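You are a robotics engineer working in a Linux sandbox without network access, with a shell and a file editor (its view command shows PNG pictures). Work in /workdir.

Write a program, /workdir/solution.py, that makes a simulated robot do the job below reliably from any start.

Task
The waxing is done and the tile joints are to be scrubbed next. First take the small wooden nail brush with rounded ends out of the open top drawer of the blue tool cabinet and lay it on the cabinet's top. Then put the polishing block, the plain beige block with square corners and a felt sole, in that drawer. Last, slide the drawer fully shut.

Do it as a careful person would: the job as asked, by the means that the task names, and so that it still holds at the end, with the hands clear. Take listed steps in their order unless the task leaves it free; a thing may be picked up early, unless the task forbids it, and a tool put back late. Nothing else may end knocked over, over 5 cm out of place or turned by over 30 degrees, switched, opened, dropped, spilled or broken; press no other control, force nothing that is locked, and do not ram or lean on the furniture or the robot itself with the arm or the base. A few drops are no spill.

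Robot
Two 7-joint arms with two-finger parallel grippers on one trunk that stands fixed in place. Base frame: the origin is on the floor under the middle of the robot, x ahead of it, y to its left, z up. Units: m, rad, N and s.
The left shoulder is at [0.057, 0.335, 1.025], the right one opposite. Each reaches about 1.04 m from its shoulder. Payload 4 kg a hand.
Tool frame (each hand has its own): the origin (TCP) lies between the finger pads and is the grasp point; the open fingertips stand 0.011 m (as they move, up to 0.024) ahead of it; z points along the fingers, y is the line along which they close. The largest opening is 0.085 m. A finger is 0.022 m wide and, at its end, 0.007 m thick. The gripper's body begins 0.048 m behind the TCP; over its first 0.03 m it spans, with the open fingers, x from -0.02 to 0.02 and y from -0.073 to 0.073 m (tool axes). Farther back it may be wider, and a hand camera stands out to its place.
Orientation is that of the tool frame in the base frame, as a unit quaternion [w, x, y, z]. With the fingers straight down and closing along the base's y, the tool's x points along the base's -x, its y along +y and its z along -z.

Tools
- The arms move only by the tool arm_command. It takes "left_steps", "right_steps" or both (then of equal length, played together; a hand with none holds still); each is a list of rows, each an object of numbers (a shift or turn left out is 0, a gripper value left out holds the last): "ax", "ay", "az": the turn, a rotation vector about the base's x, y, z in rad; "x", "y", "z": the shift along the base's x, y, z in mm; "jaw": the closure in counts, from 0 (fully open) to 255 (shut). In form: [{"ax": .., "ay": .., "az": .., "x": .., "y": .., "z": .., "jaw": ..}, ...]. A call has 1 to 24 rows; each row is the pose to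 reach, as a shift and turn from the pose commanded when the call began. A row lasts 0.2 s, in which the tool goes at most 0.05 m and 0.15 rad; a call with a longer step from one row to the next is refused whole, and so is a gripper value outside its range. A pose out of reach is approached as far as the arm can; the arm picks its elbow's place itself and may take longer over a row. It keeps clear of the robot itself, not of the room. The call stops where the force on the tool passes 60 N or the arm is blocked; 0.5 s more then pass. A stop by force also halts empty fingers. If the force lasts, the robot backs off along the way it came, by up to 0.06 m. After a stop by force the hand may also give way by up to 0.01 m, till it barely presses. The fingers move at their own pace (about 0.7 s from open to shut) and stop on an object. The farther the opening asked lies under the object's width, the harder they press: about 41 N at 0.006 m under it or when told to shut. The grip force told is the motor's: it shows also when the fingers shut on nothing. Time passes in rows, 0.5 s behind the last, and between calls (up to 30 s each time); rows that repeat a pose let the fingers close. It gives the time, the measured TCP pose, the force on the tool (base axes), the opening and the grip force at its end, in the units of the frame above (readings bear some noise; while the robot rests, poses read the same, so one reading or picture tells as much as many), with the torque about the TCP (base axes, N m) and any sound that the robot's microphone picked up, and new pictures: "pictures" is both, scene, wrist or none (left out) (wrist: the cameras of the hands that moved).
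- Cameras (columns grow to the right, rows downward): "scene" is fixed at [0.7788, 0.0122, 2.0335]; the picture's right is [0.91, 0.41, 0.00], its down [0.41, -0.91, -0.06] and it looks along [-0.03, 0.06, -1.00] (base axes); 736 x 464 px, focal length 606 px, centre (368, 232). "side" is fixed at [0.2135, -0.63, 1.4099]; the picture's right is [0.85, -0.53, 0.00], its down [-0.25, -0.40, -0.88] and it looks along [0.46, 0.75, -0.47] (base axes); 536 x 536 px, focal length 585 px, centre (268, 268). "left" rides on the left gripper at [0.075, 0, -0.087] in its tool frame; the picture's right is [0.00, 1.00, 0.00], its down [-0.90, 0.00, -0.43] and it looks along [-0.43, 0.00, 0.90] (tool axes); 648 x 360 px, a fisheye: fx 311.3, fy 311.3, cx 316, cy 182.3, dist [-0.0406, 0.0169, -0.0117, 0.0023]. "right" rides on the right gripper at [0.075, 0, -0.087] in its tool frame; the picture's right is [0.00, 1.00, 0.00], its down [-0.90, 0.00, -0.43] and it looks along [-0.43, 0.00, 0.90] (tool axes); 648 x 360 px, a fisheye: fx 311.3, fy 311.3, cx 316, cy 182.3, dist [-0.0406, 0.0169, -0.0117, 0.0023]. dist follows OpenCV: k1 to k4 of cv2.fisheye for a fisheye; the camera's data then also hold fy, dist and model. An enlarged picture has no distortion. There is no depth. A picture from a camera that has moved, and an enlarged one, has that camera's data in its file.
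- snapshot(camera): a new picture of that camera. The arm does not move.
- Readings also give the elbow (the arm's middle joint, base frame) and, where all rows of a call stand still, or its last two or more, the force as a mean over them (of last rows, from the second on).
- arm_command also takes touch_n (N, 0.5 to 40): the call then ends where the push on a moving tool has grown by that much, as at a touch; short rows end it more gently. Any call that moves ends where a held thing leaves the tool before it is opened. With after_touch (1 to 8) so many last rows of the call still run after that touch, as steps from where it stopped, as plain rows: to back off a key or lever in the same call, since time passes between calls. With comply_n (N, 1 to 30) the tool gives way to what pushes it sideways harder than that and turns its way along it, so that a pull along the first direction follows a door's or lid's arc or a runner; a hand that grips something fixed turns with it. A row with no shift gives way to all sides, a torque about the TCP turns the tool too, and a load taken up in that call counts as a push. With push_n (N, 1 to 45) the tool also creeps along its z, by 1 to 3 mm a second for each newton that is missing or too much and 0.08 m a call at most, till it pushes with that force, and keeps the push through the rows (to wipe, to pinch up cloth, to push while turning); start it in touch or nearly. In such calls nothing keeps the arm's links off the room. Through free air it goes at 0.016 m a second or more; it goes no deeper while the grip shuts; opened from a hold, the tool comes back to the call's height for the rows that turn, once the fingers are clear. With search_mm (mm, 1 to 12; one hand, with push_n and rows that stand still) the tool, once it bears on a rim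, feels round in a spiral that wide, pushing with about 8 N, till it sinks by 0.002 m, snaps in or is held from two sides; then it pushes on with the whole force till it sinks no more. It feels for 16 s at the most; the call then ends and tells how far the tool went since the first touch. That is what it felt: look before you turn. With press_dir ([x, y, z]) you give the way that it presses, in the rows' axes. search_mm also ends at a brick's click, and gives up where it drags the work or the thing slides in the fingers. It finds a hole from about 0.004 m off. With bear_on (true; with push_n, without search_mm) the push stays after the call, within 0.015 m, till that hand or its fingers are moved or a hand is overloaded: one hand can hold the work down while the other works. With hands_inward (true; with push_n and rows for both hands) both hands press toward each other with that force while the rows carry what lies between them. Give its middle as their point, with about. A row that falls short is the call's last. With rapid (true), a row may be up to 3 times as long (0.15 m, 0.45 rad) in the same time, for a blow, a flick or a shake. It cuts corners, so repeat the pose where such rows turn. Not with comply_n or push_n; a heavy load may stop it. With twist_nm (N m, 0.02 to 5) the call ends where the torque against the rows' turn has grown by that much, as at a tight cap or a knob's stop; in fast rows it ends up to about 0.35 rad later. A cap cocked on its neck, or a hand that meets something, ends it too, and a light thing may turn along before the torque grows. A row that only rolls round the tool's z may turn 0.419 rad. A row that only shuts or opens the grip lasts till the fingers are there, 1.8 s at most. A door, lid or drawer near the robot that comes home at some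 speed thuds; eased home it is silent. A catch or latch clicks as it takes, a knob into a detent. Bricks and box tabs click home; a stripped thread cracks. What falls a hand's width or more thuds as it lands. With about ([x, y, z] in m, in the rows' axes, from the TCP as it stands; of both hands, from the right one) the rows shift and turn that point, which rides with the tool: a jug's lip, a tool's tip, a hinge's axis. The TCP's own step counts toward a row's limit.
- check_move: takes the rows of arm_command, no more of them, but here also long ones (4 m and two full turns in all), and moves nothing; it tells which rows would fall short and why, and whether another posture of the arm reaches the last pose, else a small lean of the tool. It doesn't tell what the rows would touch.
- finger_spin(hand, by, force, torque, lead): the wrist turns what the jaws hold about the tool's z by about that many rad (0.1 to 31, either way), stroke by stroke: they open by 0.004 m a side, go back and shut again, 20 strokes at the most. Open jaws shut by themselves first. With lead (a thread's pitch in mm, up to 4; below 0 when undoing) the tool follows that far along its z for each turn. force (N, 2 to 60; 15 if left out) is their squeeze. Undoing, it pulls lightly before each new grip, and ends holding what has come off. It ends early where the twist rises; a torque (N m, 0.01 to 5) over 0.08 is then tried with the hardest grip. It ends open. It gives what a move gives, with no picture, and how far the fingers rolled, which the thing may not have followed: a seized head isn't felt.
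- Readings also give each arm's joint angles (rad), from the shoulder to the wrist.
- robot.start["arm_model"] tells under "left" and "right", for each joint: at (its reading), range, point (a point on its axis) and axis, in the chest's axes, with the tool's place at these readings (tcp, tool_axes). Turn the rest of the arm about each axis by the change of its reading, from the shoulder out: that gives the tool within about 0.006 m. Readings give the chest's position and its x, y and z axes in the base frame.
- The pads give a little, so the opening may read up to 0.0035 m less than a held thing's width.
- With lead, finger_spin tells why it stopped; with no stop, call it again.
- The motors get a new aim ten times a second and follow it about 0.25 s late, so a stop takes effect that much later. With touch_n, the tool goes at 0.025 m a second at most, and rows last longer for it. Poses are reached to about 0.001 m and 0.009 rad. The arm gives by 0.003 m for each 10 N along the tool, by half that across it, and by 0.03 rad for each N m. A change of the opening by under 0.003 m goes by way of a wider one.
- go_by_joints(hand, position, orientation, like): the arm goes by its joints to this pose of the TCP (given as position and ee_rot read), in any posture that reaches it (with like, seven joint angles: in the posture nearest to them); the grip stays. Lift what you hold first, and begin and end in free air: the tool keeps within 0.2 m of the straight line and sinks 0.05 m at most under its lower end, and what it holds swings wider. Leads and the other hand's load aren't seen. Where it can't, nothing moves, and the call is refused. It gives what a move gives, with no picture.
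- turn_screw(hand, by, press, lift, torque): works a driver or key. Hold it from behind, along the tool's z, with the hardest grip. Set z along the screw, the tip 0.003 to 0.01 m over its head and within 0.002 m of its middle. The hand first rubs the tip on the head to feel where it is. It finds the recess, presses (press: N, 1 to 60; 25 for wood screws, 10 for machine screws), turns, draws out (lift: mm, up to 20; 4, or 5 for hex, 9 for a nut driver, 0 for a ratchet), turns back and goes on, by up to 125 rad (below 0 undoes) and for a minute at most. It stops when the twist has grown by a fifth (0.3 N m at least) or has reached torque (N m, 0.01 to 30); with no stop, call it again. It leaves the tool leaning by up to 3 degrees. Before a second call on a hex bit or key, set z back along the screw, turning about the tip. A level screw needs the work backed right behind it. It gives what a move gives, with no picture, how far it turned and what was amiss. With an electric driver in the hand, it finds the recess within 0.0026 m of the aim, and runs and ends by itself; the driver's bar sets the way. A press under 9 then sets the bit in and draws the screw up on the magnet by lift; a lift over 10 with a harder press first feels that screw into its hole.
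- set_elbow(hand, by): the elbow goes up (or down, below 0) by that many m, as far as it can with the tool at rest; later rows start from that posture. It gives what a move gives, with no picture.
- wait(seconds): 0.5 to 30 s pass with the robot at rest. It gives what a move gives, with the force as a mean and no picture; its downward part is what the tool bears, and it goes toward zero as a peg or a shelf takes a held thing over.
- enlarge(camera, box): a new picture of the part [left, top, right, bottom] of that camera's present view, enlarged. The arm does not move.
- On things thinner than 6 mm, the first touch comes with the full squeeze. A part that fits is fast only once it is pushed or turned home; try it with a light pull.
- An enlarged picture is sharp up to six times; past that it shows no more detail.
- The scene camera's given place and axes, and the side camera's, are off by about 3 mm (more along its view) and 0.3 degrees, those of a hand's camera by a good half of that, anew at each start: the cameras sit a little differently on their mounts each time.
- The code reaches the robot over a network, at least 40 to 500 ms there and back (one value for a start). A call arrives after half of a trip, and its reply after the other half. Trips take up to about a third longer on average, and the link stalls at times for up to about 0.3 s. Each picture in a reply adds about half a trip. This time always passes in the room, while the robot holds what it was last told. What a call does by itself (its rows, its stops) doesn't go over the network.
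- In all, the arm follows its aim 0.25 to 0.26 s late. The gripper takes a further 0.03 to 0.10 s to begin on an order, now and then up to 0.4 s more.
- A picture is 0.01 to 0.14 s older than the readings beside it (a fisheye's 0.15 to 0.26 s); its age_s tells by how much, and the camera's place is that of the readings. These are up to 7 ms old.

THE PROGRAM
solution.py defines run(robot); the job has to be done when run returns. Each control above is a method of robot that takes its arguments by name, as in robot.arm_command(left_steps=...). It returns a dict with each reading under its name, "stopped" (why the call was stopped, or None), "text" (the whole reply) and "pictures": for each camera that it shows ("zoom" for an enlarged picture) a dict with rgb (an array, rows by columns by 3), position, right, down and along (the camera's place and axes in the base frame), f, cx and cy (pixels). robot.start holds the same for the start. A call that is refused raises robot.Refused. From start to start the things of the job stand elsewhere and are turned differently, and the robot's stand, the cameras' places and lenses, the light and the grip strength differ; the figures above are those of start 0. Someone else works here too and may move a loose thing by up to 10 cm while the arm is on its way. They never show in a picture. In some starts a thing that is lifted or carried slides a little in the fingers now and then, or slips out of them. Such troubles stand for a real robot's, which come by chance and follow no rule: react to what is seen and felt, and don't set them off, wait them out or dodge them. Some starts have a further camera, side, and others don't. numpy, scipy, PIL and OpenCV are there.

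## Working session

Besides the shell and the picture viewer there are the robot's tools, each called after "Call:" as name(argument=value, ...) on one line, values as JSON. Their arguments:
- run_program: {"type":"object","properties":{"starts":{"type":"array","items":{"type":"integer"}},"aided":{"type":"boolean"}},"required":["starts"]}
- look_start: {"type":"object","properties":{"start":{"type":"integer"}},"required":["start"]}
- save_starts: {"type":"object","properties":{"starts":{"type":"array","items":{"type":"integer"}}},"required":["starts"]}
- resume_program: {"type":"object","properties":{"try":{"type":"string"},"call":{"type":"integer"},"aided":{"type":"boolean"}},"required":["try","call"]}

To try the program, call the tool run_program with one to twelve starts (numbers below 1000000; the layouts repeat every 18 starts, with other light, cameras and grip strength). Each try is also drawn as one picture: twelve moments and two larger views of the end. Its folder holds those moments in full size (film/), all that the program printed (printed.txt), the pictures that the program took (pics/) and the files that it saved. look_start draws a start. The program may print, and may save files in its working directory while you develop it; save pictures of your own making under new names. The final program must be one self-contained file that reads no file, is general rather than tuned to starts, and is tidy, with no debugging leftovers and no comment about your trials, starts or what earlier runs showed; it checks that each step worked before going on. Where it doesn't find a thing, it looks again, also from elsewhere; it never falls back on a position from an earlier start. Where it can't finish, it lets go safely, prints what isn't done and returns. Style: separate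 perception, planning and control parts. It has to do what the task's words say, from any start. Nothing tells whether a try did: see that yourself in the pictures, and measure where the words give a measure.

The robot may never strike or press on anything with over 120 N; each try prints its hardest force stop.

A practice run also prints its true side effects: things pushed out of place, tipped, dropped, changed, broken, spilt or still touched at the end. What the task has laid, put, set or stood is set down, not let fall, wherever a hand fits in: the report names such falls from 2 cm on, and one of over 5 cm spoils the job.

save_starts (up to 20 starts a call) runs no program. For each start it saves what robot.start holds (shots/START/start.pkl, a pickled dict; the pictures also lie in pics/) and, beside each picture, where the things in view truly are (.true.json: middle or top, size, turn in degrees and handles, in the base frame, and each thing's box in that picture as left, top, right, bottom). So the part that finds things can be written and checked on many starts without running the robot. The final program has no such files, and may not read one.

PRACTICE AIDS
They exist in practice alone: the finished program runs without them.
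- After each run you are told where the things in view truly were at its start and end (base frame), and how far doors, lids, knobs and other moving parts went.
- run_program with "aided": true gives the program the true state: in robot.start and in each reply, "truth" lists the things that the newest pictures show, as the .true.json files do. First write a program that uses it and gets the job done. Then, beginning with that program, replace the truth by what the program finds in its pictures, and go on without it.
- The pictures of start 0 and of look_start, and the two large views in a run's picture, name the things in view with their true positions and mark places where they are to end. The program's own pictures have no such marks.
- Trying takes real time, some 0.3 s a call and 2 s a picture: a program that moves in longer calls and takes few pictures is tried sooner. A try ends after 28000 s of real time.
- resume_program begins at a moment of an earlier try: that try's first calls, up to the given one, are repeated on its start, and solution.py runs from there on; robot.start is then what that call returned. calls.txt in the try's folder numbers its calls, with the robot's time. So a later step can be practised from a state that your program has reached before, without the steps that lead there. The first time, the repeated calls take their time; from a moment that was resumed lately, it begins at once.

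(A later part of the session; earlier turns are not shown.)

```bash
cd /workdir; cat dev/parts/4_planning.py
```

```text
# ======================================================================================
# Planning
# ======================================================================================

SUPPORTS = ("mat", "floor")
SWIVELS = np.array([0.0, -0.35, 0.35, -0.7, 0.7, -1.05, 1.05])
TIP_GAP = 0.0045
LIFT = 0.036
UP = np.array([0, 0, 1, 0, 0, 0])


def clearance(centres, radii, boxes, enough=0.08):
    """The least gap between each set of balls (n, m, 3) and the boxes.

    Heights are known better than places, so a gap to the mat or the drawer's floor counts fourfold.
    """
    room = np.full(len(centres), enough)
    middle = centres.mean(1)
    spread = (np.linalg.norm(centres - middle[:, None], axis=2) + radii).max(1)
    for box in boxes:
        close = box.distance(middle) - spread - box.margin < enough
        if close.any():
            gap = (box.distance(centres[close]) - radii).min(1) - box.margin
            room[close] = np.minimum(room[close], gap * (4 if box.name in SUPPORTS else 1))
    return room


def tool_clearance(balls, poses, boxes):
    """The least gap between the boxes and balls that ride on the tool, for poses (..., 6)."""
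    flat = np.reshape(poses, (-1, 6))
    return clearance(placed(balls, flat[:, :3], tool_axes(flat)), balls[:, 3], boxes).reshape(np.shape(poses)[:-1])


def crowding(room, least, ample):
    """A cost that grows from 0 with ample room to 1 with the least, and is endless below that."""
    return np.where(room < least, np.inf, ramp(room, ample, least) ** 2)


def clear_of_trunk(cabinet):
    """Whether the drawer's front keeps its distance from the robot's stand."""
    front = cabinet.to_base(lattice([PULL_U - cabinet.out], np.linspace(-PANEL_V, PANEL_V, 30), [0.89]))
    return clearance(front[None], np.zeros(len(front)), TRUNK)[0] > 0.015


def along_path(corners, step=0.015, turn=0.08):
    """Poses along the straight legs between the corners, a step or a turn apart at most."""
    poses = [np.asarray(corners[0], float)]
    for start, end in zip(corners[:-1], corners[1:]):
        change = np.asarray(end) - start
        count = int(np.ceil(max(np.linalg.norm(change[:3]) / step, np.linalg.norm(change[3:]) / turn, 1e-6)))
        poses += list(np.linspace(start, end, count + 1)[1:])
    return np.array(poses)


@dataclass(frozen=True)
class Hold:
    """How a thing sits in the fingers.

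    With the tool at this tilt it has this rest, and its middle is so far ahead of the TCP and below it.
    """
    rest: Rest
    tilt: float
    ahead: float
    below: float
    opening: float

    @property
    def name(self):
        return self.rest.name

    @property
    def width(self):
        return self.rest.size[1]

    @property
    def lift(self):
        """The shift that takes the open fingers up from round the thing."""
        return max(LIFT, self.rest.size[2] / 2 - self.below + 0.031) * UP

    def balls(self):
        half = np.array(self.rest.size) / 2 - 0.004
        points = lattice(np.linspace(-1, 1, 5), (-1, 0, 1), (-1, 1)) * half + [self.ahead, 0, -self.below]
        return np.column_stack([points @ tool_axes([0, 0, 0, 0, self.tilt, 0]), np.full(len(points), 0.004)])

    def hand(self):
        """The balls of the hand, both open and closed on the thing."""
        return np.unique(np.vstack([hand_balls(self.opening), hand_balls(self.width)]), axis=0)

    def poses(self, feet, yaws):
        """The tool's poses with the thing standing at these places."""
        points = feet - self.ahead * unit(yaws) + [0, 0, self.rest.size[2] / 2 + self.below]
        return np.column_stack([points, yaws, np.full(len(yaws), self.tilt), np.zeros(len(yaws))])

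    def thing(self, pose, z):
        """The thing as it lies when the tool has set it down at this pose."""
        x, y, _ = pose[:3] + self.ahead * unit(pose[3])
        return Thing(self.rest, x, y, z, pose[3])


@dataclass(frozen=True)
class Motion:
    """A hand's way through the corners of a path, and the posture that it starts in."""
    hand: str
    posture: np.ndarray
    path: np.ndarray
    cost: float


@dataclass(frozen=True)
class Pick:
    """The way in to a thing, ending in the grasp, the way up from there, and the way on to where it is set down."""
    thing: Thing
    hold: Hold
    approach: Motion
    lift: np.ndarray
    carry: np.ndarray
    cost: float


@dataclass(frozen=True)
class Grasps:
    """Many ways to take a thing and set it down in one rest.

    For each the tool's pose in the grasp and just over it, the hold's figures, and a cost.
    """
    rest: Rest
    poses: np.ndarray
    nears: np.ndarray
    figures: np.ndarray
    cost: np.ndarray


def lowest(balls, axes):
    """The height over the TCP of the lowest point of balls that ride on the tool, for tool axes (n, 3, 3)."""
    return (placed(balls, np.zeros(3), axes)[..., 2] - balls[:, 3]).min(1)


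def higher_tip(opening, axes):
    """The height over the TCP down to which both fingertips reach."""
    balls = hand_balls(opening)
    return np.max([lowest(balls[(balls[:, 2] > -0.01) & (side * balls[:, 1] > 0)], axes) for side in (-1, 1)], 0)


def grasps_across(thing, boxes):
    """Ways to take a thing across its width, with the tool headed about along it.

    The jaws may be somewhat askew or rolled, as they turn the thing square when they close.
    """
    length, width, height = thing.rest.size
    skew, tilt, roll, shift, extra = lattice(
        np.radians([0, -10, 10, -20, 20, -30, 30]), np.radians(np.arange(-52.5, 61, 7.5)),
        np.radians([0, -9, 9, -18, 18]), np.array([0, 0.14, 0.26, 0.37]) * length, (0, height / 3)).T
    axis, turns = unit(thing.yaw), np.column_stack([thing.yaw + skew, tilt, roll])
    axes = tool_axes(np.column_stack([np.zeros((len(tilt), 3)), turns]))
    tips, found = higher_tip(min(OPEN, width + 0.008), axes), []
    for opening in np.unique(np.minimum(OPEN, width + np.array([0.016, 0.025, 0.035]))):
        both = np.unique(np.vstack([hand_balls(opening), hand_balls(width)]), axis=0)
        rise = TIP_GAP + extra - lowest(both, axes)
        ahead, below = 0.008 * np.sin(tilt) + np.where(tilt < 0, -shift, shift), (rise - height / 2) / np.cos(roll)
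        beside = (below * np.sin(roll))[:, None] * unit(turns[:, 0] + np.pi / 2)
        grasp = np.column_stack([thing.foot - ahead[:, None] * axis - beside + rise[:, None] * UP[:3], turns])
        gap = tool_clearance(hand_balls(opening), grasp, [thing.box()])
        cost = (0.5 * (skew / 0.52) ** 2 + 1.2 * (roll / 0.31) ** 2 + 0.6 * (shift / 0.024) ** 2
                + 0.4 * ramp(np.abs(tilt), 0.4, 1.05) ** 2 + 0.1 * (tilt < 0)
                + 4 * crowding(height - rise - tips, 0.007, 0.023) + 1.7 * crowding(gap, 0.002, 0.012)
                + crowding(length / 2 - shift - np.abs(np.tan(skew)) * width / 2, 0.003, 0.006))
        keep = np.flatnonzero(np.isfinite(cost))
        room = tool_clearance(both, grasp[keep], boxes)
        keep, room = keep[room > 0.003], room[room > 0.003]
        for slant in (0, 1):
            lift = np.maximum(LIFT, height + 0.002 - extra[keep]) + 0.01 * np.abs(roll[keep])
            near = grasp[keep] + lift[:, None] * UP
            near[:, :3] -= slant * np.clip(LIFT * np.tan(tilt[keep]), -0.02, 0.02)[:, None] * axis
            least = np.minimum(room, tool_clearance(both, np.stack([near, (near + grasp[keep]) / 2]), boxes).min(0))
            found.append((grasp[keep], near, np.column_stack([tilt, ahead, below, np.full(len(tilt), opening)])[keep],
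                          cost[keep] + 2 * crowding(least, 0.003, 0.016)))
    return Grasps(thing.rest, *(np.concatenate(part) for part in zip(*found)))


def tipping(grasps, sign):
    """The same grasps for setting the thing down with the tool tilted a quarter turn up or down."""
    rest, (tilt, ahead, below, opening) = grasps.rest.rotated("y", -90 * sign), grasps.figures.T
    tilt, ahead, below = tilt + sign * np.pi / 2, sign * below, -sign * ahead
    axes = tool_axes(tilt[:, None] * [0, 0, 0, 0, 1, 0])
    gap = rest.size[2] / 2 + below + lowest(np.vstack([hand_balls(rest.size[1]), hand_balls(OPEN)]), axes)
    cost = crowding(gap, 0.002, 0.005) + crowding(-np.abs(tilt), -1.06, -0.6) + 0.6 * (ahead / 0.024) ** 2
    return replace(grasps, rest=rest, figures=np.column_stack([tilt, ahead, below, opening]), cost=grasps.cost + cost)


def grasp_options(thing, boxes, righting):
    """The grasps from each end of a thing; for righting it, those that tip it toward upright."""
    faced = [replace(thing, rest=thing.rest.rotated("z", -end), yaw=thing.yaw + np.radians(end))
             for end in (0, 90, 180, 270)]
    options = [grasps_across(each, boxes) for each in faced if each.rest.size[1] < OPEN - 0.004]
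    if righting:
        options = [tipping(each, sign) for each in options for sign in (-1, 1) if len(each.cost)]
        options = [each for each in options if each.rest.tips_needed < thing.rest.tips_needed]
    return options


def slides(thing, boxes):
    """The thing at places to which it can be slid in a straight line, each with its gap to the boxes there."""
    body = lattice(np.linspace(-0.5, 0.5, 7), (-0.5, 0, 0.5), (0.3, 0.9)) * (np.array(thing.rest.size) - 0.003)
    body, boxes = thing.foot + turned(body, thing.yaw), [box for box in boxes if box.name not in SUPPORTS]
    lengths = np.arange(0, 0.121, 0.005)
    for heading in thing.yaw + np.arange(16) * np.pi / 8:
        room = clearance(body + lengths[:, None, None] * unit(heading), np.zeros(len(body)), boxes)
        free = np.minimum.accumulate(room) > min(0.006, room[0] - 0.0015)
        for k in (k for k in (5, 10, 16, 24) if free[k]):
            dx, dy, _ = lengths[k] * unit(heading)
            yield replace(thing, x=thing.x + dx, y=thing.y + dy), room[k]


class Planner:
    """Finds motions of one arm while the other stands still, shunning those that have failed."""

    def __init__(self, hand, arms, joints, scene, failed=()):
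        self.hand, self.arm, self.joints, self.scene = hand, arms[hand], np.array(joints[hand]), scene
        other, = (name for name in HANDS if name != hand)
        self.robot = TRUNK + [Box("arm", x, y, 0.0, (r, r), (z - r, z + r), r, 0.01)
                              for x, y, z, r in arms[other].hull(joints[other])]
        self.failed = [motion.path[-1] for motion in failed if motion.hand == hand]
        self.random = np.random.default_rng(0)
        self.spots = {}

    # ---- postures ----

    def unwound(self, poses):
        """Poses with yaws counted from straight out of the shoulder, as the wrist can't turn through the back."""
        poses = np.array(poses, float)
        outward = self.arm.bearing(poses)
        poses[..., 3] = outward + wrap(poses[..., 3] - outward)
        return poses

    def reach_cost(self, poses):
        return crowding(ARM_REACH - self.arm.stretch(poses), 0.0, 0.04)

    def retry_cost(self, poses):
        """For poses (n, 6), a cost for each failed motion that was to end about there."""
        return sum(1.5 * (np.abs(self.unwound(poses) - end) @ [8, 8, 8, 1, 0.5, 1] < 0.5) for end in self.failed)

    def posture_cost(self, joints, boxes):
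        """For postures (n, 7), how near they are to the joints' limits and how near the links are to the boxes."""
        links = self.arm.link_balls(self.arm.forward(joints)[2])
        room = np.minimum(clearance(links, self.arm.radii, boxes),
                          clearance(links[:, 4:], self.arm.radii[4:], self.robot))
        return crowding(self.arm.slack(joints), 0.06, 0.3) + crowding(room, 0.015, 0.06)

    def postures(self, poses):
        """Postures (n, swivels, 7) for the poses; what is out of reach gives the posture of all zeros."""
        poses = np.repeat(np.reshape(poses, (-1, 6)), len(SWIVELS), 0)
        joints, miss = self.arm.solve(poses[:, :3], tool_axes(poses), np.resize(SWIVELS, len(poses)))
        return np.where(miss[:, None] < 0.001, joints, 0.0).reshape(-1, len(SWIVELS), 7)

    def follow_cost(self, starts, corners, boxes):
        """For each starting posture, the worst cost on the way through the corners."""
        poses = along_path(corners, 0.03, 0.15)
        joints, passed, miss = starts, [starts], np.zeros(len(starts))
        for position, axes in zip(poses[:, :3], tool_axes(poses)):
            joints, error = self.arm.follow(joints, position, axes, 3)
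            passed.append(joints)
            miss = np.maximum(miss, error)
        jump = np.abs(np.diff(passed, axis=0)).max((0, 2))
        cost = self.posture_cost(np.concatenate(passed), boxes).reshape(len(passed), -1).max(0)
        return cost + crowding(-jump, -0.6, -0.3) + np.where(miss < 0.001, 0, np.inf)

    def motion(self, corners, boxes):
        """The best posture to start in for a way through the corners."""
        starts = self.postures(corners[0])[0]
        cost = (self.follow_cost(starts, corners, boxes) + 0.15 * np.abs(SWIVELS)
                + 0.02 * np.abs(starts - self.joints).max(1))
        return Motion(self.hand, starts[cost.argmin()], np.array(corners), cost.min())

    # ---- through free air, by the joints ----

    def arm_clearance(self, joints):
        """The least gap between the whole arm and everything else, its own upper arm included."""
        tcp, axes, points, _ = self.arm.forward(joints)
        balls, links, radii = hand_balls(OPEN), self.arm.link_balls(points), self.arm.radii
        hand = placed(balls, tcp, axes)
        boxes = [replace(box, name="") for box in self.scene.boxes()]
        own = np.linalg.norm(hand[:, :, None] - links[:, None, :8], axis=3) - balls[:, 3:] - radii[:8]
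        return np.min([clearance(hand, balls[:, 3], boxes + self.robot), clearance(links, radii, boxes),
                       clearance(links[:, 4:], radii[4:], self.robot), own.min((1, 2))], 0)

    def transit(self, goal):
        """Postures to pass on a clear way to the goal, which is the last of them, or None."""
        ends = self.arm_clearance(np.array([self.joints, goal]))
        shares = np.linspace(0, 1, 13)[:, None]
        needed = np.minimum(0.03, np.minimum(ends[0] + 0.1 * shares, ends[1] + 0.1 * (2 - shares)) - 0.004)
        needed = np.concatenate([needed, np.minimum(0.03, ends[1] + 0.1 * (1 - shares) - 0.004)])[:, 0]
        for scatter, count in ((0.0, 1), (0.25, 60), (0.5, 120), (0.9, 200)):
            vias = (self.joints + goal) / 2 + scatter * self.random.normal(size=(count, 7))
            vias = vias[self.arm.slack(vias) > min(0.05, self.arm.slack((self.joints + goal) / 2) - 0.01)][:, None]
            ways = np.concatenate([self.joints + shares * (vias - self.joints), vias + shares * (goal - vias)], 1)
            spare = (self.arm_clearance(ways.reshape(-1, 7)).reshape(-1, len(needed)) - needed).min(1)
            length = np.linalg.norm(np.diff(ways, axis=1), axis=2).sum(1)
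            if (spare >= 0).any():
                via = vias[np.where(spare >= 0, length, np.inf).argmin(), 0]
                return [via, goal] if scatter else [goal]
< truncated lines 301-411 >
..., cost = self.spots[lying]
            poses = hold.poses(feet, yaws)
            cost = cost + self.reach_cost(poses + hold.lift)
            order = np.argsort(cost)[:min(400, np.isfinite(cost).sum())]
            room = tool_clearance(hold.hand(), poses[order], self.scene.boxes(hold.name) + self.robot)
            cost = cost[order] + 2 * crowding(room, 0.006, 0.017)
            ranks = np.argsort(cost)[:np.isfinite(cost).sum()]
            self.spots[key] = feet[order[ranks]], yaws[order[ranks]], cost[ranks]
        feet, yaws, cost = self.spots[key]
        return hold.poses(feet, yaws), cost

    def free_spots(self, rest, z, keep_free):
        """Places and turns at which a thing has room round it, with costs."""
        cabinet = self.scene.cabinet
        near, far = (-0.195, 0.1) if z > LINTEL_Z else (INSIDE_U - cabinet.out + 0.03, -0.25)
        u, v, turn = lattice(np.arange(near, far, 0.012), np.arange(-0.3, 0.301, 0.015),
                             np.radians([0, -20, 20, -45, 45, -75, 75, -115, 115, -150, 150])).T
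        feet = cabinet.to_base(np.column_stack([u, v, np.full(len(u), z)]))
        yaws = self.arm.bearing(feet) + turn
        edge = lattice(np.linspace(-0.5, 0.5, 5), (-0.5, 0.5), [0]) * rest.size
        outline = cabinet.to_local(feet[:, None] + turned(edge[None], yaws[:, None]))
        cells = tuple(np.clip(np.round((outline[..., k] - grid[0]) / CELL).astype(int), 0, len(grid) - 1)
                      for k, grid in enumerate((GRID_U, GRID_V)))
        room, kept = (room_map[cells].min(1) for room_map in self.room_maps(rest.name, z, keep_free))
        cost = 2 * crowding(room, 0.007, 0.035) + 3 * ramp(kept, 0.03, 0.0) + 0.15 * np.abs(turn)
        feet, yaws, cost = (each[np.isfinite(cost)] for each in (feet, yaws, cost))
        if rest.tips_needed and len(cost):
            cost += self.righting_cost(rest, feet, yaws)
        return feet, yaws, cost

    def righting_cost(self, rest, feet, yaws):
        """How awkward it is to go on righting a block from these places.

        The next grasp slants in along it, or from over its wooden back if it stands on end.
        """
        headings = yaws + (np.arctan2(-rest.up[1], -rest.up[0]) if rest.tips_needed == 1 else 0.0)
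        poses = np.column_stack([feet + 0.65 * rest.size[2] * UP[:3], headings, np.tile([0.8, 0.0], (len(feet), 1))])
        boxes = replace(self.scene, things={}).boxes()
        joints, miss = self.arm.solve(poses[:, :3], tool_axes(poses), np.zeros(len(poses)))
        cost = (self.posture_cost(joints, boxes) + self.reach_cost(poses) + np.where(miss < 0.001, 0, np.inf)
                + crowding(tool_clearance(hand_balls(OPEN)[::3], poses, boxes + self.robot), 0.002, 0.02))
        return np.minimum(cost, 3.0)

    def room_maps(self, name, z, keep_free):
        """On the cabinet's grid, the distance to the nearest edge or thing, and to the room to be kept free."""
        cabinet = self.scene.cabinet
        cells = grid_cells(cabinet, z)
        inside = region(cabinet, z, 0.0) & ((z > LINTEL_Z) | (GRID_U[:, None] < -BODY_U + 0.01))
        room = cv2.distanceTransform(inside.astype(np.uint8), cv2.DIST_L2, 5) * CELL + 0.003 * inside
        for box in self.scene.loose(name):
            if (box.z[0] > LINTEL_Z) == (z > LINTEL_Z):
                room = np.minimum(room, box.level_distance(cells) - box.margin)
        kept = np.where(inside & self.scene.odd, 0, 1).astype(np.uint8)
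        for *centre, radius in keep_free:
            u, v, _ = cabinet.to_local(centre)
            cell = round((v - GRID_V[0]) / CELL), round((u - GRID_U[0]) / CELL)
            cv2.circle(kept, cell, round(radius / CELL), 0, -1)
        return room, cv2.distanceTransform(kept, cv2.DIST_L2, 5) * CELL

    def carries(self, hold, start, z, keep_free, count):
        """A few different paths, with their costs, from the start to setting the held thing down."""
        poses, cost = self.places(hold, z, keep_free)
        cost = cost + 0.8 * np.linalg.norm(poses[:, :2] - start[:2], axis=1) + 0.1 * np.abs(poses[:, 3] - start[3])
        for _ in range(count):
            if not np.isfinite(cost).any():
                return
            place, own = poses[cost.argmin()], cost.min()
            cost = np.where(np.abs(poses - place) @ [10, 10, 0, 1, 0, 0] < 0.9, np.inf, cost)
            above = place + hold.lift
            vias, way = self.route(start, above, hold, self.scene.boxes(hold.name))
            if np.isfinite(way):
                yield np.array([start, *vias, above, place]), own + way

    def carry(self, hold, start, z, keep_free):
        """The best motion from the present posture to setting the held thing down."""
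        best = Motion(self.hand, self.joints, None, np.inf)
        for path, cost in self.carries(hold, self.unwound(start), z, keep_free, 6):
            cost += self.follow_cost(self.joints[None], path, self.scene.boxes(hold.name))[0]
            if cost < best.cost:
                best = Motion(self.hand, self.joints, path, cost)
        return best

    # ---- picking ----

    def way_out(self, pose, opening):
        """A pose in free air behind or over the given one, in a list that is empty if there is none."""
        back = np.append(-tool_axes(pose)[:, 2], np.zeros(3))
        steps = ((0.05, 0.02), (0.09, 0.0), (0.02, 0.06), (0.1, 0.04), (0.16, 0.02), (0.16, 0.08), (0.0, 0.16))
        poses = np.array([pose + a * back + b * UP for a, b in steps])
        boxes = [replace(box, name="") for box in self.scene.boxes()] + self.robot
        way = tool_clearance(hand_balls(opening), np.linspace(pose, poses, 8)[1:], boxes).min(0)
        cost = (crowding(tool_clearance(hand_balls(OPEN), poses, boxes), 0.025, 0.05) + crowding(way, 0.004, 0.02)
                + 0.3 * self.reach_cost(poses) + 0.05 * np.arange(len(poses)))
        return [poses[cost.argmin()]] if np.isfinite(cost.min()) else []

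    def still_clear(self, hold, path):
        """Whether a carry that was planned earlier is still free, and its place too."""
        boxes, poses = self.scene.boxes(hold.name), along_path(path)
        walls = [box for box in boxes if box.name not in SUPPORTS]
        return (tool_clearance(hold.hand(), poses, boxes).min() > 0.001
                and tool_clearance(hold.balls(), poses, walls).min() > -0.002)

    def adjusted(self, pick, thing):
        """The pick moved along with a new measure of its thing, or None if it has to be planned anew."""
        old = pick.thing
        turn = wrap(thing.yaw - old.yaw, np.pi)
        alike = turned(thing.rest.up, thing.yaw) @ turned(old.rest.up, old.yaw) > 0.9 or thing.name == BRUSH
        if (not alike or thing.rest.size != old.rest.size
                or np.linalg.norm(thing.foot - old.foot) > 0.012 or abs(turn) > 0.14):
            return None
        path, lift = pick.approach.path.copy(), pick.lift.copy()
        for poses in (path[2:], lift):
            poses[:, :3] = turned(poses[:, :3] - old.foot, turn) + thing.foot
            poses[:, 3] += turn
        room = tool_clearance(pick.hold.hand(), along_path(path), self.scene.boxes(thing.name)).min()
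        if room < 0.0005 or self.arm.stretch(path).max() > ARM_REACH + 0.004:
            return None
        return replace(pick, thing=thing, approach=replace(pick.approach, path=path), lift=lift,
                       carry=np.vstack([lift[-1], pick.carry[1:]]))

    def lift(self, hold, grasp, near, boxes):
        """The corners and the cost of the way up with a thing: straight, or first sideways from under an overhang."""
        length, heading = lattice((0.025, 0.045, 0.065), np.arange(12) * np.pi / 6).T
        lows = grasp + 0.004 * UP + np.pad(length[:, None] * unit(heading), ((0, 0), (0, 3)))
        walls = [box for box in boxes if box.name not in SUPPORTS]
        for ways, extra in ((np.array([[(grasp + near) / 2, near]]), 0.0),
                            (np.stack([lows, lows + (near[2] - grasp[2]) * UP], 1), 0.5 + 10 * length)):
            poses = np.concatenate([np.linspace(grasp, ways[:, 0], 5), np.linspace(ways[:, 0], ways[:, 1], 4)[1:]])
            thing, hand = (tool_clearance(balls, poses, walls) for balls in (hold.balls(), hand_balls(hold.width)))
            cost = (extra + crowding(thing[2:].min(0) - np.minimum(thing[0], 0.0), -0.002, 0.008)
                    + crowding(hand.min(0), 0.002, 0.006) + np.where(self.reach_cost(ways).max(1) > 1, np.inf, 0))
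            if np.isfinite(cost.min()):
                break
        return ways[cost.argmin(), 0 if len(ways) > 1 else 1:], cost.min()

    def pick(self, thing, options, z, keep_free, bound):
        """The best way to take a thing and set it down at the height z, or None if none costs less than the bound."""
        grasps, nears = self.unwound(options.poses), self.unwound(options.nears)
        nears[:, 3] = grasps[:, 3]
        cost = options.cost + np.maximum(self.reach_cost(grasps), self.reach_cost(nears)) + self.retry_cost(grasps)
        order = np.argsort(cost)[:(cost + 0.5 < bound).sum()]
        _, firsts = np.unique(np.round(grasps[order, 3:], 2), axis=0, return_index=True)
        order = order[np.sort(firsts)][:150]
        if not len(order):
            return None
        boxes = self.scene.boxes(thing.name)
        holds = [Hold(options.rest, *options.figures[k]) for k in order]
        ease = self.posture_cost(self.postures(grasps[order]).reshape(-1, 7), boxes).reshape(len(order), -1).min(1)
        room = np.array([self.places(hold, z, keep_free)[1].min(initial=np.inf) if np.isfinite(each) else np.inf
                         for hold, each in zip(holds, ease)])
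        least, best = cost[order] + ease + room, None
        for rank in np.argsort(least)[:30]:
            if least[rank] + 0.5 >= bound:
                break
            k, hold = order[rank], holds[rank]
            lift, total = self.lift(hold, grasps[k], nears[k], boxes)
            total += cost[k]
            if total + room[rank] >= bound:
                continue
            for path, way in self.carries(hold, lift[-1], z, keep_free, 2):
                via = path[1] if len(lift) == 1 else nears[k]
                standoff = self.way_out(via, hold.opening)
                if not standoff or total + way >= bound:
                    continue
                approach = [*standoff, via, nears[k], grasps[k]]
                motion = self.motion([*approach, *lift, *path[1:]], boxes)
                if total + way + motion.cost < bound:
                    bound = total + way + motion.cost
                    best = Pick(thing, hold, replace(motion, path=np.array(approach)), lift, path, bound)
                    break
        return best

    def drag(self, thing, goal):
        """The motion that slides a thing to the goal with the shut fingertips pressed on its top."""
        balls, boxes = hand_balls(0.0), self.scene.boxes(thing.name)
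        turn, tilt, along, across = lattice(np.radians([0, -25, 25, -50, 50, -85, 85]), np.radians([0, 20, 35, 50, 65]),
                                            (0, -0.2, 0.2, -0.37, 0.37), (0, -0.32, 0.32)).T
        spots = thing.foot + turned(np.column_stack([along, across, np.ones(len(turn))]) * thing.rest.size, thing.yaw)
        yaw, ahead = self.arm.bearing(spots) + turn, fingertip(0.0) * np.sin(tilt) - 0.011 * np.cos(tilt) * (tilt > 0)
        start = np.column_stack([spots - ahead[:, None] * unit(yaw), yaw, tilt, np.zeros(len(turn))])
        start[:, 2] -= lowest(balls[balls[:, 2] > 0], tool_axes(start))
        end = start + np.append(goal.foot - thing.foot, np.zeros(3))
        paths = np.stack([start + 0.015 * UP, start, end, end + 0.015 * UP], 1)
        way = np.concatenate([np.linspace(paths[:, 1], paths[:, 2], 5), np.linspace(paths[:, 0], paths[:, 3], 3)])
        cost = (6 * (along ** 2 + across ** 2) + 0.3 * np.abs(turn) + self.reach_cost(paths).max(1)
                + 3 * self.retry_cost(paths[:, -1]))
        near = np.isfinite(cost)
        cost[near] += 2 * crowding(tool_clearance(balls, way[:, near], boxes + self.robot).min(0), 0.003, 0.016)
        for k in np.argsort(cost)[:4]:
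            standoff = self.way_out(paths[k, 0], 0.0) if np.isfinite(cost[k]) else []
            if standoff:
                motion = self.motion([*standoff, *paths[k]], boxes)
                if np.isfinite(motion.cost):
                    return replace(motion, cost=motion.cost + cost[k])
        return Motion(self.hand, self.joints, None, np.inf)


def plan_pick(planners, thing, z, righting=False, keep_free=()):
    """The best way for either hand to take a thing and set it down at the height z, or None."""
    found = [((options.cost + planner.reach_cost(options.poses)).min(), planner, options)
             for options in grasp_options(thing, planners[0].scene.boxes(thing.name), righting)
             for planner in planners if len(options.cost)]
    best = None
    for _, planner, options in sorted(found, key=lambda each: each[0]):
        best = planner.pick(thing, options, z, keep_free, best.cost if best else np.inf) or best
    return best


def plan_drag(planners, thing, z, bound):
    """The motion of the best slide after which a thing's pick costs less than the bound, or None."""
    boxes, found = planners[0].scene.boxes(thing.name), []
    grasps = np.unique(np.vstack([np.column_stack([each.poses, each.cost])[each.cost < 2.5]
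                                  for each in grasp_options(thing, [], False)]), axis=0)
    for goal, room in slides(thing, boxes):
        poses = grasps[:, :6] + np.append(goal.foot - thing.foot, np.zeros(3))
        cost = grasps[:, 6] + np.min([planner.reach_cost(poses) for planner in planners], 0)
        easiest = np.argsort(cost)[:400]
        ease = cost[easiest] + 2 * crowding(tool_clearance(hand_balls(OPEN), poses[easiest], boxes), 0.003, 0.016)
        found.append((ease.min() + ramp(room, 0.04, 0.01) + 4 * np.linalg.norm(goal.foot - thing.foot), goal))
    best, tried = None, 0
    for ease, goal in sorted(found, key=lambda each: each[0]):
        if ease >= bound or tried == 6:
            break
        motion = min((planner.drag(thing, goal) for planner in planners), key=lambda each: each.cost)
        if ease + 0.5 * motion.cost < bound:
            pick, tried = plan_pick(planners, goal, z), tried + 1
            if pick and pick.cost + 0.5 * motion.cost < bound:
                best, bound = motion, pick.cost + 0.5 * motion.cost
    return best


def swept_low(pick):
    """The balls of the hand and the thing that pass low over the top during a pick."""
    poses = along_path([pick.approach.path[-1], *pick.lift, *pick.carry[1:3]], 0.02)
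    balls = np.vstack([pick.hold.hand(), pick.hold.balls()])
    centres = placed(balls, poses[:, :3], tool_axes(poses)).reshape(-1, 3)
    balls = np.column_stack([centres, np.resize(balls[:, 3], len(centres))])
    return balls[balls[:, 2] - balls[:, 3] < MAT_Z + 0.048]
```

```bash
cd /workdir; sed -n 196,245p dev/parts/6_job.py; sh dev/build.sh log; tail -60 solution.py; cat dev/brief.sh
```

```text
    def transfer(self, name, z):
        """Move a thing to the top or into the drawer, till it has been set down and is seen to lie there properly."""
        was_set_down = False
        for attempt in range(ATTEMPTS):
            thing = self.find(name)
            if was_set_down and thing.z == z and not thing.tipped:
                return
            pick, keep_free = self.plan(self.scene, name, z)
            cost = pick.cost if pick else np.inf
            if cost > AWKWARD + 0.3 * attempt and (self.make_room(thing, z, cost) or self.drag(thing, z, cost)):
                was_set_down = False
                continue
            if pick is None:
                break
            pick = self.approach(pick)
            was_set_down = bool(pick) and self.grasp(pick) and self.carry(pick, z, keep_free)
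        thing = self.find(name)
        if thing.z != z:
            raise Trouble(f"no safe way was found to move the {name}")
        if thing.tipped:
            print(f"The {name} could not be set on its sole.")

    def make_room(self, thing, z, cost):
        """Draw the drawer farther out if a thing in it is then much easier to take. Tells whether that was done."""
        outs = self.wider_openings() if thing.z < LINTEL_Z else []
        picks = [self.plan(self.scene.with_drawer(out), thing.name, z)[0] for out in outs]
        costs = [pick.cost + 5 * (out - outs[0]) if pick else np.inf for pick, out in zip(picks, outs)]
        if outs and min(costs) < cost - 1:
            return self.pull_drawer(outs[np.argmin(costs)])
        under_top = self.scene.cabinet.to_local(thing.foot)[0] > -BODY_U - 0.06
        return bool(outs) and under_top and np.isinf(cost) and self.pull_drawer(outs[-1])

    def drag(self, thing, z, cost):
        """Slide a thing under the fingertips if it is then much easier to take. Tells whether that was tried."""
        motion = plan_drag(self.planners(), thing, z, cost - 1.2)
        if motion is None or not self.engage(motion, 0.0):
            return False
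        hand, driver, (standoff, over, start, end, clear) = motion.hand, self.driver, motion.path
        seen = self.look(["scene", hand]).get(thing.name)
        if seen and seen.rest.size == thing.rest.size and np.linalg.norm(seen.foot - thing.foot) < 0.006:
            self.way_back[hand] = [standoff]
            if driver.move(hand, [over], touch_n=5.0):
                self.way_back[hand] = [over, standoff]
                if driver.feel(hand, start - 0.006 * UP, 3.0) and abs(driver.pose(hand)[2] - start[2]) < 0.005:
                    driver.move(hand, [end], 0.005, push_n=5.0, press_dir=[0, 0, -1])
                    self.way_back[hand].insert(0, driver.pose(hand) + (clear - end))
            self.withdraw(hand)
            seen = self.look(["scene", hand]).get(thing.name)
        if not seen or np.linalg.norm(seen.foot - thing.foot) < 0.01:
            self.failed.append(motion)

# ---- dev logging (not in the final file) ----
import time as _time, pickle as _pickle
np.set_printoptions(precision=3, suppress=True, linewidth=200)
_S = {"truth": {}, "n": 0}
import builtins as _b
def print(*a):
    if str(a[0]).startswith(("Not fin", "The ")): _b.print(*a)
    with open("log.txt", "a") as f: _b.print(*a, file=f)
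def _ri(t): return int(np.argmin([abs(r.up[2]-t.rest.up[2])+abs(r.size[2]-t.rest.size[2])*50 for r in RESTS[t.name]]))
def _loc(job, t):
    return f"{t.name[0].upper()}{_ri(t)} {job.scene.cabinet.to_local(t.foot)} yaw{np.degrees(t.yaw):.1f} q{t.quality:.2f}" + _err(t)
def _err(t):
    g = _S["truth"].get({"nail brush": "nail brush"}.get(t.name, "felt polishing block"))
    if not g: return ""
    return f" ERR({1000*(t.x-g['centre'][0]):.1f},{1000*(t.y-g['centre'][1]):.1f},{np.degrees(wrap(t.yaw-np.radians(g['yaw']),np.pi)):.1f})" + (f" z{g['centre'][2]} tilt{g.get('tilt')}" if g.get('tilt') else "")
def _desc(p):
    if p is None: return "NONE"
    g = p.approach.path[-1]; pl = p.carry[-1]
    return f"{p.approach.hand} c{p.cost:.1f} yaw{np.degrees(g[3]):.0f} sk{np.degrees(wrap(g[3]-p.thing.yaw,np.pi)):.0f} t{np.degrees(g[4]):.0f} r{np.degrees(g[5]):.0f} ah{p.hold.ahead*1000:.0f} z{(g[2]-p.thing.z)*1000:.0f} o{p.hold.opening*1000:.0f}{' SLIDE' * (len(p.lift) > 1)} -> {pl[:4]}"
def _wrap(cls, name, after):
    f = getattr(cls, name)
    def g(self, *a, **k):
        t = _time.process_time(); r = f(self, *a, **k); after(self, r, _time.process_time() - t, *a); return r
    setattr(cls, name, g)
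def _t(job): return f"[{job.driver.reading['time_s']:.0f}]"
_wrap(Job, "update", lambda j, r, t, v: print(_t(j), f"look{_S['n']} {t:.1f}s", [_loc(j, j.scene.things[n]) for n in sorted(r)], {n: j.scene.cabinet.to_local([*p[:2], 0])[:2].round(3).tolist() + [round(float(np.degrees(wrap(p[2] - j.scene.cabinet.yaw))))] for n, p in j.scene.clutter.items() if _S.get(n) != p and not _S.update({n: p})}))
_wrap(Job, "plan", lambda j, r, t, *a: print(_t(j), f"PLAN {t:.1f}s", _desc(r[0])))
_wrap(Job, "survey", lambda j, r, t: print(_t(j), "survey", j.scene.cabinet, {c: (round(1000 * (b.x - a.x), 1), round(1000 * (b.y - a.y), 1), round(1000 * h, 1)) for c, (b, h, a) in j.corrections.items()}))
for _n in ("approach", "grasp", "carry", "set_down", "pull_drawer", "make_room", "drag", "shut_drawer"):
    _wrap(Job, _n, lambda j, r, t, *a, _n=_n: print(_t(j), _n, f"{t:.0f}s ->", _desc(r) if isinstance(r, Pick) else r))
_wrap(Job, "travel", lambda j, r, t, h, q: r or print(_t(j), "TRAVEL FAILED", h, q, j.driver.joints(h)))
_wrap(Driver, "jaws", lambda d, r, t, h, o: print(f"    jaws {h} {o:.3f} -> {r} F{d.reading[h+'_force']} grip {d.reading[h+'_grip_force']}"))
_wrap(Driver, "feel", lambda d, r, t, h, g, *a: print(f"    feel {r} miss {1000*(d.pose(h)[:3]-g[:3])} F{d.reading[h+'_force']} {(d.reading['stopped'] or '').replace('the force on the tool changed by as much as was asked','touch').split(';')[0]} open {d.opening(h)} {d.reading.get('heard') or ''}"))
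_wrap(Driver, "play", lambda d, r, t, h, p: r or d.reading["stopped"] and "as much as was asked" in d.reading["stopped"] or print(f"    PLAY FAILED miss {1000*(d.pose(h)[:3]-p[-1,:3])} {d.reading['stopped']} open {d.opening(h)} F{d.reading[h+'_force']} q{d.joints(h)}", {k: v for k, v in d.reading.items() if "reach" in k or "short" in k}))
_wrap(Driver, "travel", lambda d, r, t, h, w: (not r or np.abs(d.joints(h) - w[-1]).max() > .1) and print(f"    travel {r} {len(w)} off {d.joints(h)-w[-1]} {d.reading['stopped']}"))
_md = measure_drawer
def measure_drawer(c, v, least=0.0):
    r = _md(c, v, least)
    if least == 0: print("    drawer", r)
    return r
def _picture(self, camera):
    if camera in HANDS: self.reading = self.robot.wait(seconds=0.5)
    o = self.robot.snapshot(camera=camera); tr = o.get("truth") or []
    _S["truth"].update({t["name"]: t for t in (tr["things"] if isinstance(tr, dict) else tr)})
    return o["pictures"][camera]
Driver.picture = _picture
_view_init = View.__init__
def _vi(self, picture, robot_balls=()):
    _view_init(self, picture, robot_balls); self.raw = (picture, np.array(robot_balls))
View.__init__ = _vi
_upd = Job.update
def _update(self, views):
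    sc = self.scene; _S["n"] += 1
    d = dict(cab=tuple(vars(sc.cabinet).values()), clutter=dict(sc.clutter), truth=dict(_S["truth"]), holding=[h.name for h in self.holding.values()],
             things={n: (_ri(t), t.x, t.y, t.z, t.yaw) for n, t in sc.things.items()}, turns={n: t.rest.turn.as_rotvec() for n, t in sc.things.items()}, reading={k: v for k, v in self.driver.reading.items() if k not in ("pictures", "arm_model")},
             views=[({**v.raw[0], "rgb": cv2.imencode(".png", np.asarray(v.raw[0]["rgb"]))[1], "position": v.eye, "right": v.axes[0], "down": v.axes[1], "along": v.axes[2]}, v.raw[1]) for v in views])
    _pickle.dump(d, open(f"look{_S['n']:02d}.pkl", "wb"))
    return _upd(self, views)
Job.update = _update
for d in "$@"; do echo "== $d"; grep -h "PLAN\|make_room\|pull_\|drag\|carry \|FAIL\|grasp .*False\|approach .*None\|Not fin\|set_down .*False" $d/log.txt | cut -c1-120; done
```

Call:
run_program(starts=[236,237,238,242,245,247,248,249,250,251], aided=true)

```text
start 236: the program ran to its end; ended at 182 s after 107 calls; force stops 0; side effects: none; picture: runs/028_start236/film.png
truly, at the start (base frame, m): nail brush middle [0.561, -0.03, 0.869], turned -29.0 degrees; cabinet top top [0.968, 0.1, 0.96], turned -90.0 degrees; felt polishing block middle [0.894, -0.061, 0.976], turned -51.0 degrees; top cabinet drawer inside top [0.709, 0.1, 0.852], turned -90.0 degrees; top cabinet drawer middle [0.619, 0.1, 0.872], slid to 0.25 (shut 0.0, open 0.375)
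truly, at the end (base frame, m): nail brush middle [0.805, 0.144, 0.977], turned -127.0 degrees; cabinet top top [0.968, 0.1, 0.96], turned -90.0 degrees; felt polishing block middle [0.916, 0.144, 0.868], turned -38.0 degrees; top cabinet drawer middle [0.869, 0.1, 0.872], slid to -0.0 (shut 0.0, open 0.375)
truly, parts that move: top cabinet drawer slides from 0 (shut) to 375 (open) mm: 250 at the start, -0 to 250 on the way, -0 at the end; second cabinet drawer slides from 0 (shut) to 375 (open) mm: 0 at the start, 0 to 0 on the way, 0 at the end; third cabinet drawer slides from 0 (shut) to 375 (open) mm: 0 at the start, 0 to 0 on the way, 0 at the end; fourth cabinet drawer slides from 0 (shut) to 375 (open) mm: 0 at the start, 0 to 0 on the way, 0 at the end; degreaser bottle trigger turns from 0 (shut) to 20 (open) degrees: -0 at the start, -0 to -0 on the way, -0 at the end

start 237: the program ran to its end; ended at 166 s after 100 calls; force stops 0; side effects: none; picture: runs/028_start237/film.png
truly, at the start (base frame, m): nail brush middle [0.683, 0.131, 0.869], turned -98.0 degrees; cabinet top top [0.968, 0.15, 0.96], turned -90.0 degrees; felt polishing block middle [0.811, -0.02, 0.976], turned 4.0 degrees; top cabinet drawer inside top [0.709, 0.15, 0.852], turned -90.0 degrees; top cabinet drawer middle [0.619, 0.15, 0.872], slid to 0.25 (shut 0.0, open 0.375)
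truly, at the end (base frame, m): nail brush middle [0.819, 0.106, 0.977], turned 143.0 degrees; cabinet top top [0.968, 0.15, 0.96], turned -90.0 degrees; felt polishing block middle [0.916, 0.028, 0.868], turned -27.0 degrees; top cabinet drawer middle [0.869, 0.15, 0.872], slid to -0.0 (shut 0.0, open 0.375)
truly, parts that move: top cabinet drawer slides from 0 (shut) to 375 (open) mm: 250 at the start, -0 to 250 on the way, -0 at the end; second cabinet drawer slides from 0 (shut) to 375 (open) mm: 0 at the start, 0 to 0 on the way, 0 at the end; third cabinet drawer slides from 0 (shut) to 375 (open) mm: 0 at the start, 0 to 0 on the way, 0 at the end; fourth cabinet drawer slides from 0 (shut) to 375 (open) mm: 0 at the start, 0 to 0 on the way, 0 at the end; degreaser bottle trigger turns from 0 (shut) to 20 (open) degrees: -0 at the start, -0 to -0 on the way, -0 at the end

start 238: the program ran to its end; ended at 193 s after 106 calls; force stops 0; side effects: none; picture: runs/028_start238/film.png
truly, at the start (base frame, m): nail brush middle [0.548, 0.231, 0.869], turned 87.0 degrees; cabinet top top [0.918, 0.1, 0.96], turned -90.0 degrees; felt polishing block middle [0.803, 0.011, 0.976], turned 2.0 degrees; top cabinet drawer inside top [0.659, 0.1, 0.852], turned -90.0 degrees; top cabinet drawer middle [0.569, 0.1, 0.872], slid to 0.25 (shut 0.0, open 0.375); batch card middle [0.745, 0.3, 0.96], turned -90.0 degrees
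truly, at the end (base frame, m): nail brush middle [0.915, -0.054, 0.977], turned -2.0 degrees; cabinet top top [0.918, 0.1, 0.96], turned -90.0 degrees; felt polishing block middle [0.865, 0.037, 0.868], turned -27.0 degrees; top cabinet drawer middle [0.819, 0.1, 0.872], slid to -0.0 (shut 0.0, open 0.375)
truly, parts that move: top cabinet drawer slides from 0 (shut) to 375 (open) mm: 250 at the start, -0 to 250 on the way, -0 at the end; degreaser bottle trigger turns from 0 (shut) to 20 (open) degrees: -0 at the start, -0 to -0 on the way, -0 at the end; second cabinet drawer slides from 0 (shut) to 375 (open) mm: 0 at the start, 0 to 0 on the way, 0 at the end; third cabinet drawer slides from 0 (shut) to 375 (open) mm: 0 at the start, 0 to 0 on the way, 0 at the end; fourth cabinet drawer slides from 0 (shut) to 375 (open) mm: 0 at the start, 0 to 0 on the way, 0 at the end

start 242: the program ran to its end; ended at 200 s after 107 calls; force stops 0; side effects: none; picture: runs/028_start242/film.png
truly, at the start (base frame, m): nail brush middle [0.58, -0.072, 0.869], turned 168.0 degrees; cabinet top top [0.918, 0.1, 0.96], turned -90.0 degrees; felt polishing block middle [0.808, -0.042, 0.976], turned -113.0 degrees; top cabinet drawer inside top [0.659, 0.1, 0.852], turned -90.0 degrees; top cabinet drawer middle [0.569, 0.1, 0.872], slid to 0.25 (shut 0.0, open 0.375)
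truly, at the end (base frame, m): nail brush middle [0.761, 0.205, 0.977], turned 125.0 degrees; cabinet top top [0.918, 0.1, 0.96], turned -90.0 degrees; felt polishing block middle [0.861, -0.034, 0.868], turned -151.0 degrees; top cabinet drawer middle [0.819, 0.1, 0.872], slid to -0.0 (shut 0.0, open 0.375)
truly, parts that move: top cabinet drawer slides from 0 (shut) to 375 (open) mm: 250 at the start, -0 to 250 on the way, -0 at the end; second cabinet drawer slides from 0 (shut) to 375 (open) mm: 0 at the start, 0 to 0 on the way, 0 at the end; third cabinet drawer slides from 0 (shut) to 375 (open) mm: 0 at the start, 0 to 0 on the way, 0 at the end; fourth cabinet drawer slides from 0 (shut) to 375 (open) mm: 0 at the start, 0 to 0 on the way, 0 at the end; degreaser bottle trigger turns from 0 (shut) to 20 (open) degrees: -0 at the start, -0 to -0 on the way, -0 at the end

start 245: the program ran to its end; ended at 174 s after 105 calls; force stops 0; side effects: none; picture: runs/028_start245/film.png
truly, at the start (base frame, m): nail brush middle [0.576, 0.027, 0.869], turned -122.0 degrees; cabinet top top [0.918, 0.15, 0.96], turned -90.0 degrees; felt polishing block middle [0.87, -0.012, 0.976], turned 3.0 degrees; top cabinet drawer inside top [0.659, 0.15, 0.852], turned -90.0 degrees; top cabinet drawer middle [0.569, 0.15, 0.872], slid to 0.25 (shut 0.0, open 0.375)
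truly, at the end (base frame, m): nail brush middle [0.784, 0.403, 0.977], turned -174.0 degrees; cabinet top top [0.918, 0.15, 0.96], turned -90.0 degrees; felt polishing block middle [0.875, 0.026, 0.868], turned -29.0 degrees; top cabinet drawer middle [0.819, 0.15, 0.872], slid to -0.0 (shut 0.0, open 0.375)
truly, parts that move: top cabinet drawer slides from 0 (shut) to 375 (open) mm: 250 at the start, -0 to 250 on the way, -0 at the end; second cabinet drawer slides from 0 (shut) to 375 (open) mm: 0 at the start, 0 to 0 on the way, 0 at the end; third cabinet drawer slides from 0 (shut) to 375 (open) mm: 0 at the start, 0 to 0 on the way, 0 at the end; fourth cabinet drawer slides from 0 (shut) to 375 (open) mm: 0 at the start, 0 to 0 on the way, 0 at the end; degreaser bottle trigger turns from 0 (shut) to 20 (open) degrees: -0 at the start, -0 to -0 on the way, -0 at the end

start 247: the program ran to its end; ended at 276 s after 122 calls; force stops 0; side effects: none; picture: runs/028_start247/film.png
truly, at the start (base frame, m): nail brush middle [0.598, -0.01, 0.869], turned 119.0 degrees; cabinet top top [0.918, 0.15, 0.96], turned -90.0 degrees; felt polishing block middle [0.732, 0.086, 0.976], turned -75.0 degrees; top cabinet drawer inside top [0.659, 0.15, 0.852], turned -90.0 degrees; top cabinet drawer middle [0.569, 0.15, 0.872], slid to 0.25 (shut 0.0, open 0.375)
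truly, at the end (base frame, m): nail brush middle [0.773, -0.031, 0.977], turned -176.0 degrees; cabinet top top [0.918, 0.15, 0.96], turned -90.0 degrees; felt polishing block middle [0.866, 0.058, 0.868], turned -27.0 degrees; top cabinet drawer middle [0.819, 0.15, 0.872], slid to -0.0 (shut 0.0, open 0.375)
truly, parts that move: top cabinet drawer slides from 0 (shut) to 375 (open) mm: 250 at the start, -0 to 250 on the way, -0 at the end; second cabinet drawer slides from 0 (shut) to 375 (open) mm: 0 at the start, 0 to 0 on the way, 0 at the end; third cabinet drawer slides from 0 (shut) to 375 (open) mm: 0 at the start, 0 to 0 on the way, 0 at the end; fourth cabinet drawer slides from 0 (shut) to 375 (open) mm: 0 at the start, 0 to 0 on the way, 0 at the end; degreaser bottle trigger turns from 0 (shut) to 20 (open) degrees: -0 at the start, -0 to -0 on the way, -0 at the end

start 248: the program ran to its end; ended at 263 s after 132 calls; force stops 0; side effects: none; picture: runs/028_start248/film.png
truly, at the start (base frame, m): nail brush middle [0.618, 0.302, 0.869], turned -35.0 degrees; cabinet top top [0.918, 0.1, 0.96], turned -90.0 degrees; felt polishing block middle [0.944, 0.019, 0.976], turned -177.0 degrees; top cabinet drawer inside top [0.659, 0.1, 0.852], turned -90.0 degrees; top cabinet drawer middle [0.569, 0.1, 0.872], slid to 0.25 (shut 0.0, open 0.375)
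truly, at the end (base frame, m): nail brush middle [0.782, -0.064, 0.977], turned -29.0 degrees; cabinet top top [0.918, 0.1, 0.96], turned -90.0 degrees; felt polishing block middle [0.932, -0.019, 0.868], turned 148.0 degrees; top cabinet drawer middle [0.819, 0.1, 0.872], slid to -0.0 (shut 0.0, open 0.375)
truly, parts that move: top cabinet drawer slides from 0 (shut) to 375 (open) mm: 250 at the start, -0 to 318.3 on the way, -0 at the end; second cabinet drawer slides from 0 (shut) to 375 (open) mm: 0 at the start, 0 to 0 on the way, 0 at the end; third cabinet drawer slides from 0 (shut) to 375 (open) mm: 0 at the start, 0 to 0 on the way, 0 at the end; fourth cabinet drawer slides from 0 (shut) to 375 (open) mm: 0 at the start, 0 to 0 on the way, 0 at the end; degreaser bottle trigger turns from 0 (shut) to 20 (open) degrees: -0 at the start, -0 to -0 on the way, -0 at the end

start 249: the program ran to its end; ended at 162 s after 100 calls; force stops 0; side effects: none; picture: runs/028_start249/film.png
truly, at the start (base frame, m): nail brush middle [0.335, 0.529, 0.869], turned 97.0 degrees; cabinet top top [0.649, 0.72, 0.96], turned -45.0 degrees; felt polishing block middle [0.732, 0.578, 0.976], turned -130.0 degrees; top cabinet drawer inside top [0.466, 0.537, 0.852], turned -45.0 degrees; top cabinet drawer middle [0.403, 0.473, 0.872], slid to 0.25 (shut 0.0, open 0.375); batch card middle [0.461, 0.727, 0.96], turned -45.0 degrees; paste wax tin middle [0.603, 0.614, 0.974], turned 45.0 degrees
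truly, at the end (base frame, m): nail brush middle [0.364, 0.814, 0.977], turned 57.0 degrees; cabinet top top [0.649, 0.72, 0.96], turned -45.0 degrees; felt polishing block middle [0.707, 0.58, 0.868], turned -171.0 degrees; top cabinet drawer middle [0.579, 0.65, 0.872], slid to -0.0 (shut 0.0, open 0.375)
truly, parts that move: top cabinet drawer slides from 0 (shut) to 375 (open) mm: 250 at the start, -0 to 250 on the way, -0 at the end; second cabinet drawer slides from 0 (shut) to 375 (open) mm: 0 at the start, 0 to 0 on the way, 0 at the end; third cabinet drawer slides from 0 (shut) to 375 (open) mm: 0 at the start, 0 to 0 on the way, 0 at the end; fourth cabinet drawer slides from 0 (shut) to 375 (open) mm: 0 at the start, 0 to 0 on the way, 0 at the end; degreaser bottle trigger turns from 0 (shut) to 20 (open) degrees: -0 at the start, -0 to -0 on the way, -0 at the end

start 250: the program ran to its end; ended at 266 s after 149 calls; force stops 0; side effects: none; picture: runs/028_start250/film.png
truly, at the start (base frame, m): nail brush middle [0.65, 0.017, 0.869], turned -23.0 degrees; cabinet top top [0.918, 0.15, 0.96], turned -90.0 degrees; felt polishing block middle [0.915, -0.012, 0.976], turned 110.0 degrees; top cabinet drawer inside top [0.659, 0.15, 0.852], turned -90.0 degrees; top cabinet drawer middle [0.569, 0.15, 0.872], slid to 0.25 (shut 0.0, open 0.375); paste wax tin middle [0.752, 0.17, 0.974], turned 0.0 degrees; batch card middle [0.737, 0.35, 0.96], turned -90.0 degrees
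truly, at the end (base frame, m): nail brush middle [0.755, -0.013, 0.977], turned -70.0 degrees; cabinet top top [0.918, 0.15, 0.96], turned -90.0 degrees; felt polishing block middle [0.874, -0.049, 0.868], turned 125.0 degrees; top cabinet drawer middle [0.819, 0.15, 0.872], slid to -0.0 (shut 0.0, open 0.375)
truly, parts that move: top cabinet drawer slides from 0 (shut) to 375 (open) mm: 250 at the start, -0 to 250 on the way, -0 at the end; degreaser bottle trigger turns from 0 (shut) to 20 (open) degrees: -0 at the start, -0 to -0 on the way, -0 at the end; second cabinet drawer slides from 0 (shut) to 375 (open) mm: 0 at the start, 0 to 0 on the way, 0 at the end; third cabinet drawer slides from 0 (shut) to 375 (open) mm: 0 at the start, 0 to 0 on the way, 0 at the end; fourth cabinet drawer slides from 0 (shut) to 375 (open) mm: 0 at the start, 0 to 0 on the way, 0 at the end

start 251: the program ran to its end; ended at 173 s after 99 calls; force stops 0; side effects: none; picture: runs/028_start251/film.png
truly, at the start (base frame, m): nail brush middle [0.485, -0.438, 0.869], turned 129.0 degrees; cabinet top top [0.5, -0.718, 0.96], turned 180.0 degrees; felt polishing block middle [0.339, -0.878, 0.976], turned -152.0 degrees; top cabinet drawer inside top [0.5, -0.459, 0.852], turned -180.0 degrees; top cabinet drawer middle [0.5, -0.369, 0.872], slid to 0.25 (shut 0.0, open 0.375); paste wax tin middle [0.52, -0.671, 0.974], turned -90.0 degrees; hand brush middle [0.25, -0.71, 0.999], turned -90.0 degrees
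truly, at the end (base frame, m): nail brush middle [0.518, -0.557, 0.977], turned 154.0 degrees; cabinet top top [0.5, -0.718, 0.96], turned 180.0 degrees; felt polishing block middle [0.277, -0.644, 0.868], turned -17.0 degrees; top cabinet drawer middle [0.5, -0.619, 0.872], slid to -0.0 (shut 0.0, open 0.375); hand brush middle [0.25, -0.71, 0.999], turned -90.0 degrees
truly, parts that move: top cabinet drawer slides from 0 (shut) to 375 (open) mm: 250 at the start, -0 to 250 on the way, -0 at the end; second cabinet drawer slides from 0 (shut) to 375 (open) mm: 0 at the start, 0 to 0 on the way, 0 at the end; third cabinet drawer slides from 0 (shut) to 375 (open) mm: 0 at the start, 0 to 0 on the way, 0 at the end; fourth cabinet drawer slides from 0 (shut) to 375 (open) mm: 0 at the start, 0 to 0 on the way, 0 at the end; degreaser bottle trigger turns from 0 (shut) to 20 (open) degrees: -0 at the start, -0 to -0 on the way, -0 at the end
```

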